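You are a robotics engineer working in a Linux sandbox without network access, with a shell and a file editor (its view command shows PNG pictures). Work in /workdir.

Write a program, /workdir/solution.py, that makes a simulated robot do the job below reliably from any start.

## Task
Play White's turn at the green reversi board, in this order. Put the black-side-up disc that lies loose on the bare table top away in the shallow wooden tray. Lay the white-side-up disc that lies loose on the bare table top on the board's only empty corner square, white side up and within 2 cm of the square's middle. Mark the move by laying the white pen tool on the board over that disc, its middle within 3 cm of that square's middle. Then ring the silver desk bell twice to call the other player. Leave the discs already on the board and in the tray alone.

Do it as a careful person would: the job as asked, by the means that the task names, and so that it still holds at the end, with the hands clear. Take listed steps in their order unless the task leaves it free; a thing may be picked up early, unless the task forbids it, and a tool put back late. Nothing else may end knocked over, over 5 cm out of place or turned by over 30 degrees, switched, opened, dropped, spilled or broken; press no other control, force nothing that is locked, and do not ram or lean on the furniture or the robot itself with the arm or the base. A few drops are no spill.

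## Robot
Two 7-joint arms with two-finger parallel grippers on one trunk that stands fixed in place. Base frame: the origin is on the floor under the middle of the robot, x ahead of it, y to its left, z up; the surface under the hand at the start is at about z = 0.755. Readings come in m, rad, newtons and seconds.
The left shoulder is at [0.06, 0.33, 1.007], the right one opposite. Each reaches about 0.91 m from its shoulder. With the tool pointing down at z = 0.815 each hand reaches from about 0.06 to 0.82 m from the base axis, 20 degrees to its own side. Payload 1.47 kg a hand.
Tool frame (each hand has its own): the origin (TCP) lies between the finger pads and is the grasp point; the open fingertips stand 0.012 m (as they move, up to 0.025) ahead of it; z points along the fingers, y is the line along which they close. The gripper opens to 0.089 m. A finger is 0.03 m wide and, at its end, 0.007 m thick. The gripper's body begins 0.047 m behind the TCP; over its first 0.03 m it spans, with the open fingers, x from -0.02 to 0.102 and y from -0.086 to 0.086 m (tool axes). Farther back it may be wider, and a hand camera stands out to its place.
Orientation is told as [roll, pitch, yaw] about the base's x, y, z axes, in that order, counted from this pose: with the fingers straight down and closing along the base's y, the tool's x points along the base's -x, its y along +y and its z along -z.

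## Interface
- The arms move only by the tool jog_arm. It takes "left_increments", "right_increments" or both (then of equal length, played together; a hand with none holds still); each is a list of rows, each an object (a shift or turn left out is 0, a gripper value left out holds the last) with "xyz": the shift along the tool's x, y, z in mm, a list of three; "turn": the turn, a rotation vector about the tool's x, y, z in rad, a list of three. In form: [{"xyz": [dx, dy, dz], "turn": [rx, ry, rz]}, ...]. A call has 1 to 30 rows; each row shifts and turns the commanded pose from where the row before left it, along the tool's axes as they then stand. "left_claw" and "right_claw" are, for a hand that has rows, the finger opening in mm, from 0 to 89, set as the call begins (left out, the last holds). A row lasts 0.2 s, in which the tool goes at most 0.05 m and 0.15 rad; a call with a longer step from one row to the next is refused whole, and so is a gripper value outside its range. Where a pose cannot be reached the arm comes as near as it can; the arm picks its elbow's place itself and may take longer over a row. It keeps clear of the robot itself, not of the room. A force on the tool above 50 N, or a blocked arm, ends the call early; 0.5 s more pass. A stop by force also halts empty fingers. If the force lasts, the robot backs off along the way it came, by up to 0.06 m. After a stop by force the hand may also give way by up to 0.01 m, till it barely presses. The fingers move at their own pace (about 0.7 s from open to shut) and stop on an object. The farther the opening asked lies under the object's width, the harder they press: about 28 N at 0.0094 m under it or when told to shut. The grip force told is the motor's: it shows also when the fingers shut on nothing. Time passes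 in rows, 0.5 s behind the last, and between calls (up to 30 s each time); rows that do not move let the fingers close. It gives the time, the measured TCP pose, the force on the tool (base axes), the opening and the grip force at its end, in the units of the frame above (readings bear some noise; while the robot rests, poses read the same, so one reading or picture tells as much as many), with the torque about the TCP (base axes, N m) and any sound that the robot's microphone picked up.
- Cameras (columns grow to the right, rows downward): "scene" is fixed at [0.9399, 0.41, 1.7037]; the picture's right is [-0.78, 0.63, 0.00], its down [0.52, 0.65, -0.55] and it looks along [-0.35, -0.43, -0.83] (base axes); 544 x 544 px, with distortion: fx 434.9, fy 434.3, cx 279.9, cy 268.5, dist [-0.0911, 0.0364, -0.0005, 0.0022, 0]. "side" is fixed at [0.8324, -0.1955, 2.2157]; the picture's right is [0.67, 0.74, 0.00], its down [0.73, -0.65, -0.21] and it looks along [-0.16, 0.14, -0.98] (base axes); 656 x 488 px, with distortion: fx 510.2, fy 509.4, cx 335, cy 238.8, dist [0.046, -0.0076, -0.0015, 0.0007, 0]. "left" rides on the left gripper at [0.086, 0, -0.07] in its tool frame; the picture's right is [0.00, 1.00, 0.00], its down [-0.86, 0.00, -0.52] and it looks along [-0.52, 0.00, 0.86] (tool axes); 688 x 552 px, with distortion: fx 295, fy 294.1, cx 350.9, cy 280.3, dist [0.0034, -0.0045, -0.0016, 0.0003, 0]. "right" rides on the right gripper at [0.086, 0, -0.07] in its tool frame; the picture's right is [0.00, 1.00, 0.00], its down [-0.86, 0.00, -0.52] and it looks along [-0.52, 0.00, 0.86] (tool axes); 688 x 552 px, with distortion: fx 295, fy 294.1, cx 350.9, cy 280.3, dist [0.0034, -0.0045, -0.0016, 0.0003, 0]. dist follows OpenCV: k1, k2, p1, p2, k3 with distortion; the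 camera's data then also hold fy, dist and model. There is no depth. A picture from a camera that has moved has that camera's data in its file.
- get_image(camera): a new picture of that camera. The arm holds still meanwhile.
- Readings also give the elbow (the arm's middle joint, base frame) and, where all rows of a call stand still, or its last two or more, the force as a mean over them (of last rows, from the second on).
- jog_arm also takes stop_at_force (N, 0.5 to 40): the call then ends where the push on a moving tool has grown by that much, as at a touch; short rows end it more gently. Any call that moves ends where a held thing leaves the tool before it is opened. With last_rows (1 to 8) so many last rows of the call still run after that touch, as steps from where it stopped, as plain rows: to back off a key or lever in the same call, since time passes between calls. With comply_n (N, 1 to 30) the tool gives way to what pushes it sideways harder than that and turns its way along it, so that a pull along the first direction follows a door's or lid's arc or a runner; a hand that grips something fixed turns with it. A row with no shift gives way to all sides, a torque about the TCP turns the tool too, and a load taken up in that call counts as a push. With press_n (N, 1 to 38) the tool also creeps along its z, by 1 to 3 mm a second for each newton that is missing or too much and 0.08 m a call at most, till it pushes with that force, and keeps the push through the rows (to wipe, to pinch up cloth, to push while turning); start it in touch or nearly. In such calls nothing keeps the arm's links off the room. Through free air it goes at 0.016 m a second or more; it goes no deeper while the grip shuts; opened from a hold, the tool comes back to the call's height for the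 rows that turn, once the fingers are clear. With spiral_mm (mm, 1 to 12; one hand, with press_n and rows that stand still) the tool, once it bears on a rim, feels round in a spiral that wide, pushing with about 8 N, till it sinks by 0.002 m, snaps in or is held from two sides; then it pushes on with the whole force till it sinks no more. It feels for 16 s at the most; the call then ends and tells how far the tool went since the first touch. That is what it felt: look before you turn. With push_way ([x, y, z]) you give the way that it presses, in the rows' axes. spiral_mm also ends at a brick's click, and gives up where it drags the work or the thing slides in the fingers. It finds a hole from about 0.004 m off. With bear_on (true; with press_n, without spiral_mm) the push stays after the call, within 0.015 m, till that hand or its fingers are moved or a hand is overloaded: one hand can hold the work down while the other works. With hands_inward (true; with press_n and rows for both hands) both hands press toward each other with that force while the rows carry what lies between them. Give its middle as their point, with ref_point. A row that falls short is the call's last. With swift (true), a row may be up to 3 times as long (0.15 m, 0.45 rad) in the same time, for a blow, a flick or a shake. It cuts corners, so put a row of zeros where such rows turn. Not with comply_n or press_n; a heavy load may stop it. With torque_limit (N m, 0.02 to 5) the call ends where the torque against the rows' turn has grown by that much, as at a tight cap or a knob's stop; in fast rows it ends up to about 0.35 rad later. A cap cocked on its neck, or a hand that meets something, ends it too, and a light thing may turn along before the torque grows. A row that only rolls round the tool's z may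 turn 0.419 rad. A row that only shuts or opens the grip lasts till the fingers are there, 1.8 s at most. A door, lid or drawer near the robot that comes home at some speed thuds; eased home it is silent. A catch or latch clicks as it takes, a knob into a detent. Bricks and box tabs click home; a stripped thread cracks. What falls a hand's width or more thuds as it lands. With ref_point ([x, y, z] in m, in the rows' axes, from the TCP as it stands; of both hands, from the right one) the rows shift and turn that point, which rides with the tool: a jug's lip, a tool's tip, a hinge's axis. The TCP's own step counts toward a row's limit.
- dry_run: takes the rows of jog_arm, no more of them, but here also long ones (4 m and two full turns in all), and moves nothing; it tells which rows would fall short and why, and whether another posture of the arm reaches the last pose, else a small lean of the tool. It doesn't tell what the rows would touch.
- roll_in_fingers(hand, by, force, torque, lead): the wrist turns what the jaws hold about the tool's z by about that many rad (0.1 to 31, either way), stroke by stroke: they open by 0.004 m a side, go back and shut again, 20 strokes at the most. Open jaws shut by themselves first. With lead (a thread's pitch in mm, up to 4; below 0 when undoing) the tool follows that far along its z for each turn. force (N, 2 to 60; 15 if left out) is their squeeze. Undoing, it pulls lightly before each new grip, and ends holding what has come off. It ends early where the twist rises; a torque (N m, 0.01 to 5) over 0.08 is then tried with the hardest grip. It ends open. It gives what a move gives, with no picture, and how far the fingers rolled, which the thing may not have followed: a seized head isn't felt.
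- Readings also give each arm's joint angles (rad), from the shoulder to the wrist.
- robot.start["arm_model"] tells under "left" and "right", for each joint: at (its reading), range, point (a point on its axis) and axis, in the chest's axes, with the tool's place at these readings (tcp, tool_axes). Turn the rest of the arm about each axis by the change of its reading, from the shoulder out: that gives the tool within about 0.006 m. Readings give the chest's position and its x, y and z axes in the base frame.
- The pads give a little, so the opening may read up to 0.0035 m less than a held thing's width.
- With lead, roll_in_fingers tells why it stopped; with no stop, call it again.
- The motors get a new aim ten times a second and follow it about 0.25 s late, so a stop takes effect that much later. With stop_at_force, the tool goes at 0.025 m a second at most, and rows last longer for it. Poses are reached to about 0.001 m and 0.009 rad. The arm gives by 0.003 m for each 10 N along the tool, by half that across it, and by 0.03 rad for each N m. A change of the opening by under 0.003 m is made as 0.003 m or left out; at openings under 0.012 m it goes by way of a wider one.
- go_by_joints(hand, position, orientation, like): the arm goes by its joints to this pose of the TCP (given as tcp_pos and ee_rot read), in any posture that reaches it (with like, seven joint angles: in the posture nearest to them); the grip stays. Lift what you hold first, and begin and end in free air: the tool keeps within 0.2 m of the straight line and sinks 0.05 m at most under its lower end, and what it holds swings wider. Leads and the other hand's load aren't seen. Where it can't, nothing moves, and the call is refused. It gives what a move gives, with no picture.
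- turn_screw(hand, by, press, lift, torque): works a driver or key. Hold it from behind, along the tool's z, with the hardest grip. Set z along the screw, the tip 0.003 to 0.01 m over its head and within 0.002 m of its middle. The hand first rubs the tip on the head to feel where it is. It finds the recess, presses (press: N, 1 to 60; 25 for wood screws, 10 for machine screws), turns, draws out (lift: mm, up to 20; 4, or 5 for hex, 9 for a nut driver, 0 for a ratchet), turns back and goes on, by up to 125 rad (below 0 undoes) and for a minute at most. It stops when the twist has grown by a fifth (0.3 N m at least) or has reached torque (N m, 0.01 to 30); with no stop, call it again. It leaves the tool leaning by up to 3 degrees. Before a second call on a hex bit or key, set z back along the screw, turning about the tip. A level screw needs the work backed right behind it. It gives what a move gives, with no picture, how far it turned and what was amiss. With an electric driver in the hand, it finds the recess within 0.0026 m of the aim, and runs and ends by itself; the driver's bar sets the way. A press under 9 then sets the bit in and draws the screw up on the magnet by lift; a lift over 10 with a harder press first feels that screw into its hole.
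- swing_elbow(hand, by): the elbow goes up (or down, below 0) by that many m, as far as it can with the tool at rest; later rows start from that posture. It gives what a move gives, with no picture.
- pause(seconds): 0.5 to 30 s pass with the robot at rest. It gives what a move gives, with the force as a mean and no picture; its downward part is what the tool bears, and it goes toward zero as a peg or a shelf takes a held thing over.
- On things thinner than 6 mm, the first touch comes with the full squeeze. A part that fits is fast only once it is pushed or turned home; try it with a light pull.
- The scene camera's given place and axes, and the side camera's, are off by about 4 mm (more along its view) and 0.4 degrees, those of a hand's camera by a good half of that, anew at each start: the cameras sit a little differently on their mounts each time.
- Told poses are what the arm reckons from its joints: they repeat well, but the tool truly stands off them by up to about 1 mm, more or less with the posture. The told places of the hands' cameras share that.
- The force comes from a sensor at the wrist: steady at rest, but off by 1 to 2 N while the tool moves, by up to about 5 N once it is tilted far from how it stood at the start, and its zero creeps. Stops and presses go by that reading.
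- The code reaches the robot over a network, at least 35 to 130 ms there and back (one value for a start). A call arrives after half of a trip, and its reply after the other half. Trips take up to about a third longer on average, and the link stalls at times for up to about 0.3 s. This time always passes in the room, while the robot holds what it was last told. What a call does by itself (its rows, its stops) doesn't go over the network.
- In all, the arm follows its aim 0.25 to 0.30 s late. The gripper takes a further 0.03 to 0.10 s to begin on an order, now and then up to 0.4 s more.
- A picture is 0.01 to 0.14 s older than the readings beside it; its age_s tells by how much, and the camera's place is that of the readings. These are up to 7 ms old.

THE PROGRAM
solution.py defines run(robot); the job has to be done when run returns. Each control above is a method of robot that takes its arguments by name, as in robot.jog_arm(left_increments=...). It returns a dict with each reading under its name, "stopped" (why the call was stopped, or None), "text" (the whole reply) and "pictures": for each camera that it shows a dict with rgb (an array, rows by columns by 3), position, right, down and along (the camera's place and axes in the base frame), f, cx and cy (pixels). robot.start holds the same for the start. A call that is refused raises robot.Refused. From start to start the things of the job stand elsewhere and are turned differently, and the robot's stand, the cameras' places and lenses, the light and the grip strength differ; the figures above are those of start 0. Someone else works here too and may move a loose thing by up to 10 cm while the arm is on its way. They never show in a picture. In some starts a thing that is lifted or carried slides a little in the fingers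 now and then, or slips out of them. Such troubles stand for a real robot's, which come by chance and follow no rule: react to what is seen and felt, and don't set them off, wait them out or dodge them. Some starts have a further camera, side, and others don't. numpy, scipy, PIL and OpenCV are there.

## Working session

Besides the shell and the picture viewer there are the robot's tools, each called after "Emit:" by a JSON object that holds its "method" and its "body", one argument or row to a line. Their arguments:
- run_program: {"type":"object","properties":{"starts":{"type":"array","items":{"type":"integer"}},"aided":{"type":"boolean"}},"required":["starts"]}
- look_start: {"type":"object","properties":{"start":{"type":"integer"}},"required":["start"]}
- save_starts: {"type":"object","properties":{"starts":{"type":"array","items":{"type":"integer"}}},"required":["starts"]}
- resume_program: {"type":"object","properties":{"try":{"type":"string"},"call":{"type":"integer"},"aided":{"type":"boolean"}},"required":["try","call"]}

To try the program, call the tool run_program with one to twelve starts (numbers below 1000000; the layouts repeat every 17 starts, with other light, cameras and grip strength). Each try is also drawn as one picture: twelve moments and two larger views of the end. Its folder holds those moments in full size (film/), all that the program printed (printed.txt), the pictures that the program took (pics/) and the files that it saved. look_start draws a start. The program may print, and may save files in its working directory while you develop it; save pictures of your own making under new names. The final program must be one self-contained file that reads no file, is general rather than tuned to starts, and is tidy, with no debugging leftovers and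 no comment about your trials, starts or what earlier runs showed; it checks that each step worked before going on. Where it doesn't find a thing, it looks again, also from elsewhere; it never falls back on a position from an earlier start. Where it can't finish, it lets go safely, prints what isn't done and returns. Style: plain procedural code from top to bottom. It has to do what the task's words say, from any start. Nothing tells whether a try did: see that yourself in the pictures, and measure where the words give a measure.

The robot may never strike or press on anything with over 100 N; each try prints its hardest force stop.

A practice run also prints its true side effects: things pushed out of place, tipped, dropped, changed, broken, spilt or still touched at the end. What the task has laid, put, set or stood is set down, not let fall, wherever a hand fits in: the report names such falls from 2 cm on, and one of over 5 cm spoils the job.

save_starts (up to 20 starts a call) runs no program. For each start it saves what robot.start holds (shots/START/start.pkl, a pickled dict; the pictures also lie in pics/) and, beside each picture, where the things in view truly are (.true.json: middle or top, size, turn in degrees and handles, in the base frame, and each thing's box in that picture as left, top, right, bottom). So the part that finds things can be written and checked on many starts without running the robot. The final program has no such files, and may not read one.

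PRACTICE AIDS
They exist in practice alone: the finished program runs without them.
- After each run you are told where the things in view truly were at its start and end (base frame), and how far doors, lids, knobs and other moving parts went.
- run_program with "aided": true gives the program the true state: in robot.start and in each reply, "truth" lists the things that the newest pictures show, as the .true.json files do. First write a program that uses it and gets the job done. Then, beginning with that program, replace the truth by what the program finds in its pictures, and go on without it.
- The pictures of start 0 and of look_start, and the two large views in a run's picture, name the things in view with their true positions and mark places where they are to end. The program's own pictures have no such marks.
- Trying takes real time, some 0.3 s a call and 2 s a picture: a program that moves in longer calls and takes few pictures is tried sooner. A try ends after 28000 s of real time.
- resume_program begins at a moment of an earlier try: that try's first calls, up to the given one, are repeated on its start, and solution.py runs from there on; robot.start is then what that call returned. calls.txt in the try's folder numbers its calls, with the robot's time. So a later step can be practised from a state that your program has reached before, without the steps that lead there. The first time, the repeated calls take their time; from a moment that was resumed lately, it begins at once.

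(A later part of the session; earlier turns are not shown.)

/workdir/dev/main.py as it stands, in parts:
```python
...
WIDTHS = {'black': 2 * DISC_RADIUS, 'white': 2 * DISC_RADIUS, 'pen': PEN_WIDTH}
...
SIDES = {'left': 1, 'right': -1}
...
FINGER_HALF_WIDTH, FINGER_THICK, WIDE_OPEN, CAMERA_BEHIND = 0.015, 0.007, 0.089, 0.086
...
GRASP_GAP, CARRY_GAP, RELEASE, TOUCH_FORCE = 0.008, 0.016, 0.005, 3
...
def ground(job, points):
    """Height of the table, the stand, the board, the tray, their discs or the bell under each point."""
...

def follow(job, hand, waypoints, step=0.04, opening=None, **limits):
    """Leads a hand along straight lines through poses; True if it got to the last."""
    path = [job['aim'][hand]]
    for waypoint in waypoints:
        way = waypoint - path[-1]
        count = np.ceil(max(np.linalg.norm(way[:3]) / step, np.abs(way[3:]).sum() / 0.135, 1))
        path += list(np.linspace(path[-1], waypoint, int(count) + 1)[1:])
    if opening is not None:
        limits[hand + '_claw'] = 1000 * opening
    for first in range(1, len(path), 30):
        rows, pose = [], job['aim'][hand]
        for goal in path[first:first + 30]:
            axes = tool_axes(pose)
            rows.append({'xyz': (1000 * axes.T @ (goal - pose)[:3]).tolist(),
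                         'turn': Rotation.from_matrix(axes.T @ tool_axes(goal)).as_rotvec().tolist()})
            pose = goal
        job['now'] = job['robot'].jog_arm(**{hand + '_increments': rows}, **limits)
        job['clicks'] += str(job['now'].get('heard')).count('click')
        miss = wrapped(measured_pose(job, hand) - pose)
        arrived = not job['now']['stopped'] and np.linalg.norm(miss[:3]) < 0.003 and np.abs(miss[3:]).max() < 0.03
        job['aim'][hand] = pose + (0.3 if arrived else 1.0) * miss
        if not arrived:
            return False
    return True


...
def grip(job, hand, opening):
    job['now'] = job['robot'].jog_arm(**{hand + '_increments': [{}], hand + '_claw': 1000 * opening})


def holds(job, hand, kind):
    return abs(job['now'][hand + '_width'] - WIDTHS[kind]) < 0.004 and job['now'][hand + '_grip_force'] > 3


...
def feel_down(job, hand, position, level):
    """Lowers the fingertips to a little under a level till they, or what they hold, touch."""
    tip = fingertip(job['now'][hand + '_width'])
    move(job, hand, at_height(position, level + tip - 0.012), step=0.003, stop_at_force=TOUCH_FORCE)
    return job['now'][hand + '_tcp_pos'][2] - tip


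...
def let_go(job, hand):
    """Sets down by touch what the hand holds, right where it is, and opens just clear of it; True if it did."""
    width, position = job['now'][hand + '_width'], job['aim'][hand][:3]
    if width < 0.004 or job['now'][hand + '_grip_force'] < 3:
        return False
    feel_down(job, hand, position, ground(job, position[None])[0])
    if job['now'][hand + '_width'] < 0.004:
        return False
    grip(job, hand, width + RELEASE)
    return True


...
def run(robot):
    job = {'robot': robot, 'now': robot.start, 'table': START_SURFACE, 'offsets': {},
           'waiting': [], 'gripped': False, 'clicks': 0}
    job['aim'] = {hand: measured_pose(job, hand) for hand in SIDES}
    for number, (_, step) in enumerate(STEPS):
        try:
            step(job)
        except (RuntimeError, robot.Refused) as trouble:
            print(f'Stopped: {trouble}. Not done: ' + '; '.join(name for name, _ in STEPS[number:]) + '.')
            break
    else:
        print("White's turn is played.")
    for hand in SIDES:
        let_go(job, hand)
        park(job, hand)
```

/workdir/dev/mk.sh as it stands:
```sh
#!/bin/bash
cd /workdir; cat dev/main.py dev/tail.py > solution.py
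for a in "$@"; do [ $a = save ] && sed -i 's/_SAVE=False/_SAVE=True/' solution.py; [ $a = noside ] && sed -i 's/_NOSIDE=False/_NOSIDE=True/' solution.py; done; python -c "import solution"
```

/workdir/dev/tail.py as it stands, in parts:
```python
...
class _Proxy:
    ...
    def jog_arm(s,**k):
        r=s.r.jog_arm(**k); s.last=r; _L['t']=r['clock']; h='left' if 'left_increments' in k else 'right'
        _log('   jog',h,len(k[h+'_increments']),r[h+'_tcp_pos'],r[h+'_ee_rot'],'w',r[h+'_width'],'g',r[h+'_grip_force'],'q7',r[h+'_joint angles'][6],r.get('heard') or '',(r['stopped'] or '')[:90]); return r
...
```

```bash
cd /workdir; awk '$1>=57 && $1<=66' runs/021_start126/log.txt | cut -c1-180; echo; awk '$1>=66 && $1<=74' runs/024_start143/log.txt | cut -c1-180; echo; awk '$1>=42 && $1<=48' runs/012_start107/log.txt | cut -c1-180; echo; awk '$1>=260' runs/025_start144/log.txt | grep -v "pic \|observe\|plan_grasp\|measure_board" | cut -c1-200 | head -70
```

```text
  58.0    jog left 1 [0.3891, 0.1087, 0.7506] [0.0, -0.002, 3.14] w 0.0345 g 25.1 q7 0.607  
  58.8    jog left 1 [0.3892, 0.1088, 0.7617] [0.0, -0.002, 3.14] w 0.0345 g 2.5 q7 0.604  
  58.8 pick_up . left <black [0.3898, 0.1091, 0.728] yaw=0.000 s=1.00> 3.1403 0.0000 True -> False
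  60.4    jog left 5 [0.389, 0.1092, 0.9438] [0.0, -0.004, 3.14] w 0.0345 g 24.8 q7 0.572  
  61.8    jog left 1 [0.3672, 0.1119, 0.9449] [0.0, -0.004, 3.142] w 0.0887 g 0.1 q7 0.592 thud 
  61.8    pic 22 left
  61.8       TRUTH black [0.39, 0.106, 0.728] yaw -90.0 tilt 0
  61.8 observe . . <black [0.3927, 0.1116, 0.728] yaw=0.000 s=0.00> -> <black [0.3895, 0.1059, 0.7243] yaw=0.000 s=1.00>
  62.8    jog left 1 [0.364, 0.1054, 0.9448] [0.0, -0.004, 3.142] w 0.0887 g 0.1 q7 0.607  
  62.8    pic 23 left
  62.8 observe . . <black [0.3895, 0.1059, 0.7243] yaw=0.000 s=1.00> -> <black [0.3893, 0.106, 0.7243] yaw=0.000 s=1.00>
  62.8 find . black left [0.3927, 0.1116, 0.728] -> <black [0.3893, 0.106, 0.7243] yaw=0.000 s=1.00>
  62.8 plan_grasp . left <black [0.3893, 0.106, 0.7243] yaw=0.000 s=1.00> [] -> [3.1410,0.0000,0.0301]
  62.8 plan_grasp . left <black [0.3893, 0.106, 0.7243] yaw=0.000 s=1.00> [] -> [3.1410,0.0000,0.0301]
  64.0    jog left 1 [0.3641, 0.1056, 0.9449] [0.0, -0.004, 3.142] w 0.0887 g 0.1 q7 0.607  
  64.0    pic 24 left
  64.0 observe . . <black [0.3893, 0.106, 0.7243] yaw=0.000 s=1.00> -> <black [0.3894, 0.1059, 0.7243] yaw=0.000 s=1.00>
  66.0    jog left 5 [0.3894, 0.1058, 0.7794] [0.0, 0.0, 3.14] w 0.0496 g 0.1 q7 0.614  

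  66.9    jog left 1 [0.3885, 0.168, 0.7507] [0.0, 0.005, -3.14] w 0.0344 g 27.5 q7 0.213  
  67.8    jog left 1 [0.3879, 0.1679, 0.7621] [0.0, 0.005, -3.14] w 0.0344 g 4.7 q7 0.281  
  67.8 pick_up . left <black [0.3877, 0.1676, 0.7247] yaw=0.000 s=1.00> 3.1424 0.0000 True -> True
  70.8    jog left 11 [0.568, 0.1511, 0.7841] [0.002, 0.0, 3.136] w 0.0344 g 27.9 q7 0.016  
  70.8 carry . left black [0.5682, 0.1514, 0.0] 3.1372 -> True
  73.7    jog left 14 [0.5681, 0.1509, 0.7555] [0.0, 0.0, 3.136] w 0.0344 g 27.5 q7 -0.009  stopped in row 12 (left hand): the force on the tool changed by as much as was asked; th
  73.7 feel_down . left [0.5681, 0.1513, 0.7835] 0.7295 -> 0.7309

  42.5    jog left 1 [0.4449, 0.1718, 0.7503] [0.0, 0.005, 3.14] w 0.0343 g 27.8 q7 -0.262  
  43.3    jog left 1 [0.4449, 0.171, 0.7618] [0.0, 0.005, 3.14] w 0.0343 g 8.5 q7 -0.236  
  43.3 pick_up . left <black [0.4454, 0.171, 0.7225] yaw=-0.000 s=1.00> -3.1435 0.0000 True -> True
  46.0    jog left 10 [0.6145, 0.2001, 0.7831] [-0.002, 0.0, 3.141] w 0.0343 g 28.0 q7 -0.291  
  46.0 carry . left black [0.6146, 0.1998, 0.0] 3.1396 -> True

 261.3    jog right 15 [0.6203, -0.2005, 1.0231] [0.003, 0.004, 1.372] w 0.0888 g 0.0 q7 1.518  
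 264.9    jog right 15 [0.6201, -0.1997, 1.0235] [0.002, -0.001, -2.914] w 0.0888 g 0.2 q7 -0.335  
 268.6    jog right 15 [0.6201, -0.2002, 1.0243] [0.0, -0.002, -0.91] w 0.0888 g 0.1 q7 -2.196  
 271.6    jog right 5 [0.4534, -0.1852, 0.944] [0.002, -0.003, -0.911] w 0.0888 g 0.2 q7 -1.745  
 272.7    jog right 1 [0.4809, -0.1809, 0.9437] [-0.002, -0.002, -0.913] w 0.0888 g 0.2 q7 -1.84  
 273.6    jog right 1 [0.457, -0.1901, 0.9444] [0.002, -0.003, -0.911] w 0.0888 g 0.1 q7 -1.768  
 274.7    jog right 1 [0.4803, -0.1804, 0.9447] [0.0, -0.002, -0.913] w 0.0888 g 0.1 q7 -1.834  
 274.7 find . pen right [0.519, -0.1529, 0.8556] -> <pen [0.4618, -0.1602, 0.7246] yaw=3.618 s=1.00>
 278.1    jog right 13 [0.4391, -0.1728, 0.9447] [-0.002, 0.003, -2.665] w 0.0888 g 0.1 q7 0.026  
 279.0    jog right 1 [0.42, -0.177, 0.9445] [-0.002, 0.003, -2.664] w 0.0888 g 0.1 q7 0.066  
 280.0    jog right 1 [0.4388, -0.1729, 0.9448] [-0.002, 0.002, -2.664] w 0.0888 g 0.0 q7 0.021  
 280.9    jog right 1 [0.4203, -0.177, 0.9445] [0.0, 0.0, -2.661] w 0.0888 g 0.1 q7 0.075  
 282.4    jog right 3 [0.539, -0.1717, 0.9438] [-0.002, -0.007, -2.663] w 0.0888 g 0.0 q7 -0.255  
 283.9    jog right 4 [0.4148, -0.1766, 0.9443] [0.002, 0.002, -2.663] w 0.0888 g 0.1 q7 0.101  
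 285.3    jog right 3 [0.389, -0.0852, 0.9443] [0.002, -0.002, -2.665] w 0.0888 g 0.1 q7 0.25  
 287.8    jog right 5 [0.3889, -0.2583, 0.9444] [0.0, 0.0, -2.663] w 0.0888 g 0.0 q7 0.047  
 289.9    jog right 7 [0.3397, -0.5202, 0.9794] [-0.002, 0.002, -2.665] w 0.0888 g 0.1 q7 -0.471  
 294.5    jog right 10 [0.676, -0.3157, 0.9443] [-0.005, 0.0, -2.667] w 0.0888 g 0.1 q7 -0.106  
 295.6    jog right 1 [0.6819, -0.3476, 0.9447] [-0.003, 0.002, -2.665] w 0.0888 g 0.1 q7 -0.175  
 297.9    jog right 3 [0.7067, -0.234, 0.9444] [0.0, -0.002, -2.991] w 0.0888 g 0.1 q7 0.29  
 301.8    jog right 12 [0.3404, -0.5191, 0.98] [0.002, -0.003, -2.989] w 0.0888 g 0.0 q7 -1.052  
 309.2    jog left 30 [0.3991, 0.0002, 1.0262] [-0.001, -0.002, 0.372] w 0.0888 g 0.0 q7 -1.972  
 312.9    jog left 15 [0.3994, 0.0003, 1.0263] [-0.002, -0.002, 2.372] w 0.0888 g 0.1 q7 0.017  
 316.6    jog left 15 [0.3992, 0.0004, 1.0263] [0.002, -0.001, -1.911] w 0.0888 g 0.0 q7 2.014  
 322.1    jog left 14 [0.3401, 0.521, 0.9813] [0.0, -0.003, -1.911] w 0.0888 g 0.0 q7 1.431  
 325.3    jog right 9 [0.4185, -0.1816, 0.9439] [0.0, -0.002, -2.991] w 0.0888 g 0.1 q7 -0.386  
 327.7    jog right 8 [0.6794, -0.3399, 0.9448] [0.0, -0.005, -2.99] w 0.0888 g 0.1 q7 -0.567  
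 328.8    jog right 1 [0.67, -0.3063, 0.9449] [0.0, -0.002, -2.99] w 0.0888 g 0.0 q7 -0.52  
 332.5    jog right 15 [0.6195, -0.2003, 1.0242] [-0.005, 0.004, 1.365] w 0.0888 g 0.0 q7 1.494  
 337.0    jog right 15 [0.6203, -0.2, 1.0239] [-0.003, -0.002, -2.918] w 0.0888 g 0.0 q7 -0.38  
 340.6    jog right 15 [0.6205, -0.1993, 1.0238] [0.0, 0.002, -0.916] w 0.0888 g 0.0 q7 -2.234  
 343.7    jog right 5 [0.4536, -0.1852, 0.9427] [0.003, 0.0, -0.918] w 0.0888 g 0.1 q7 -1.698  
 344.6    jog right 1 [0.481, -0.18, 0.9435] [0.0, 0.0, -0.92] w 0.0888 g 0.0 q7 -1.812  
 345.5    jog right 1 [0.4785, -0.1806, 0.9437] [0.003, 0.001, -0.918] w 0.0888 g 0.1 q7 -1.801  
 345.5 find . pen right [0.4618, -0.1602, 0.7246] -> <pen [0.4624, -0.1602, 0.7246] yaw=3.621 s=1.00>
 348.9    jog right 13 [0.4397, -0.1721, 0.9436] [0.007, 0.003, -2.66] w 0.0888 g 0.0 q7 0.061  
 349.9    jog right 1 [0.4194, -0.1769, 0.9436] [0.007, 0.003, -2.658] w 0.0888 g 0.1 q7 0.112  
 351.0    jog right 1 [0.4395, -0.1723, 0.9441] [-0.004, 0.002, -2.658] w 0.0888 g 0.0 q7 0.049  
 351.9    jog right 1 [0.4196, -0.1776, 0.9443] [-0.002, 0.004, -2.658] w 0.0888 g 0.2 q7 0.099  
 354.0    jog right 3 [0.5386, -0.1728, 0.9457] [-0.002, 0.002, -2.658] w 0.0888 g 0.0 q7 -0.278  
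 355.6    jog right 4 [0.4146, -0.1766, 0.945] [-0.002, -0.002, -2.66] w 0.0888 g 0.1 q7 0.129  
 356.9    jog right 3 [0.3889, -0.0858, 0.9446] [0.0, -0.005, -2.66] w 0.0888 g 0.2 q7 0.262  
 359.4    jog right 5 [0.3899, -0.2577, 0.945] [0.005, -0.002, -2.662] w 0.0888 g 0.1 q7 0.093  
 361.7    jog right 7 [0.3393, -0.5197, 0.9804] [0.0, 0.003, -2.661] w 0.0888 g 0.1 q7 -0.428  
 366.0    jog right 10 [0.6776, -0.3138, 0.9445] [0.0, 0.0, -2.661] w 0.0888 g 0.1 q7 -0.086  
 367.2    jog right 1 [0.6811, -0.3484, 0.9439] [0.0, 0.002, -2.661] w 0.0888 g 0.0 q7 -0.14  
 368.5    jog right 3 [0.7067, -0.2326, 0.9434] [0.005, -0.003, -2.995] w 0.0888 g 0.1 q7 0.312  
 372.5    jog right 12 [0.3401, -0.5205, 0.9802] [0.004, -0.002, -2.99] w 0.0888 g 0.0 q7 -0.133  
 379.1    jog left 30 [0.4008, 0.0, 1.0267] [0.002, 0.002, 0.372] w 0.0888 g 0.0 q7 -1.271  
 382.7    jog left 15 [0.4006, 0.0005, 1.0258] [-0.002, -0.003, 2.375] w 0.0888 g 0.0 q7 0.552  
 386.5    jog left 15 [0.4009, 0.001, 1.0261] [0.0, 0.002, -1.913] w 0.0888 g 0.0 q7 2.199  
 391.3    jog left 14 [0.3403, 0.5204, 0.9803] [-0.002, -0.005, -1.918] w 0.0888 g 0.0 q7 1.56  
 393.8    jog right 9 [0.4179, -0.1808, 0.9456] [-0.004, -0.003, -2.992] w 0.0888 g 0.0 q7 0.421  
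 396.9    jog right 8 [0.6793, -0.3367, 0.9454] [-0.004, -0.001, -2.992] w 0.0888 g 0.0 q7 -0.419  
 399.1    jog right 3 [0.703, -0.2448, 0.9441] [0.002, 0.0, -3.009] w 0.0888 g 0.1 q7 -0.232  
 403.0    jog right 15 [0.6196, -0.2007, 1.0237] [-0.002, -0.001, 1.368] w 0.0888 g 0.1 q7 1.651  
 406.8    jog right 15 [0.62, -0.201, 1.0237] [0.004, 0.0, -2.911] w 0.0888 g 0.0 q7 -0.211  
 410.4    jog right 15 [0.6206, -0.2004, 1.024] [0.002, -0.004, -0.913] w 0.0888 g 0.1 q7 -2.114  
 413.5    jog right 5 [0.453, -0.1858, 0.9443] [0.003, -0.005, -0.914] w 0.0888 g 0.1 q7 -1.813  
 414.5    jog right 1 [0.4797, -0.1807, 0.9441] [-0.002, 0.007, -0.913] w 0.0888 g 0.0 q7 -1.871  
 414.5 find . pen right [0.4624, -0.1602, 0.7246] -> <pen [0.4626, -0.16, 0.7246] yaw=3.619 s=1.00>
 414.5 off_corner . [0.4444, -0.1694, 0.7246] -> [-0.0164, 0.1591]
 414.5 is_over_disc . <pen [0.4626, -0.16, 0.7246] yaw=3.619 s=1.00> -> False
 418.1    jog right 13 [0.4399, -0.1721, 0.9452] [-0.003, 0.004, -2.667] w 0.0888 g 0.0 q7 -0.026  
 419.1    jog right 1 [0.4205, -0.1775, 0.9436] [-0.002, -0.002, -2.665] w 0.0888 g 0.0 q7 -0.002  
 420.1    jog right 1 [0.4401, -0.1727, 0.9449] [-0.002, -0.004, -2.665] w 0.0888 g 0.1 q7 -0.031  
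 421.0    jog right 1 [0.4199, -0.1778, 0.9447] [-0.002, -0.002, -2.663] w 0.0888 g 0.0 q7 -0.002  
 421.0 find . pen right [0.4626, -0.16, 0.7246] -> <pen [0.4438, -0.1649, 0.7246] yaw=0.524 s=0.98>
 421.0 off_corner . [0.4616, -0.1546, 0.7246] -> [-0.0006, 0.1415]
 421.0 is_over_disc . <pen [0.4438, -0.1649, 0.7246] yaw=0.524 s=0.98> -> False
```

```bash
cd /workdir; cp dev/main.py dev/main_v7.py; python - <<'E'
p='dev/main.py'; s=open(p).read()
def rep(a,b):
    global s
    assert s.count(a)==1,a
    s=s.replace(a,b)
rep('''def follow(job, hand, waypoints, step=0.04, opening=None, **limits):
''','''def jog(job, hand, rows, opening=None, **limits):
    """Plays rows with one hand, and keeps the readings, the clicks heard and whether it is told to shut."""
    if opening is not None:
        limits[hand + '_claw'] = 1000 * opening
        job['shut'][hand] = opening == 0
    job['now'] = job['robot'].jog_arm(**{hand + '_increments': rows}, **limits)
    job['clicks'] += str(job['now'].get('heard')).count('click')


def follow(job, hand, waypoints, step=0.04, **options):
''')
rep('''    if opening is not None:
        limits[hand + '_claw'] = 1000 * opening
    for first in''','''    for first in''')
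rep('''        job['now'] = job['robot'].jog_arm(**{hand + '_increments': rows}, **limits)
        job['clicks'] += str(job['now'].get('heard')).count('click')
        miss''','''        jog(job, hand, rows, **options)
        miss''')
rep('''    job['now'] = job['robot'].jog_arm(**{hand + '_increments': [{}], hand + '_claw': 1000 * opening})


def holds(job, hand, kind):
    return abs(job['now'][hand + '_width'] - WIDTHS[kind]) < 0.004 and job['now'][hand + '_grip_force'] > 3
''','''    jog(job, hand, [{}], opening)


def held_width(job, hand):
    """The width of what keeps the shut fingers apart, or 0."""
    width = job['now'][hand + '_width']
    return width if job['shut'][hand] and width > 0.004 else 0.0


def holds(job, hand, kind):
    return abs(held_width(job, hand) - WIDTHS[kind]) < 0.004
''')
rep('''    width, position = job['now'][hand + '_width'], job['aim'][hand][:3]
    if width < 0.004 or job['now'][hand + '_grip_force'] < 3:
        return False
    feel_down(job, hand, position, ground(job, position[None])[0])
    if job['now'][hand + '_width'] < 0.004:
        return False
    grip(job, hand, width + RELEASE)
    return True
''','''    position = job['aim'][hand][:3]
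    if held_width(job, hand):
        feel_down(job, hand, position, ground(job, position[None])[0])
    width = held_width(job, hand)
    if width:
        grip(job, hand, min(width + RELEASE, WIDE_OPEN))
    return width > 0
''')
rep('''           'waiting': [], 'gripped': False, 'clicks': 0}''','''           'waiting': [], 'gripped': False, 'shut': dict.fromkeys(SIDES, False), 'clicks': 0}''')
open(p,'w').write(s)
E
dev/mk.sh; grep -n "grip_force\|opening=" dev/main.py
```

```text
573:def jog(job, hand, rows, opening=None, **limits):
673:    move(job, hand, position, yaw, opening=WIDE_OPEN)
853:    if not move(job, hand, over, unwound(job, hand, over, yaw), opening=WIDTHS[kind] + 2 * GRASP_GAP):
920:    if follow(job, giver, poses[giver]) and follow(job, taker, poses[taker][:-1], opening=opening):
1105:        move(job, hand, job['aim'][hand][:3], yaw, pitch, opening=0.0)
```

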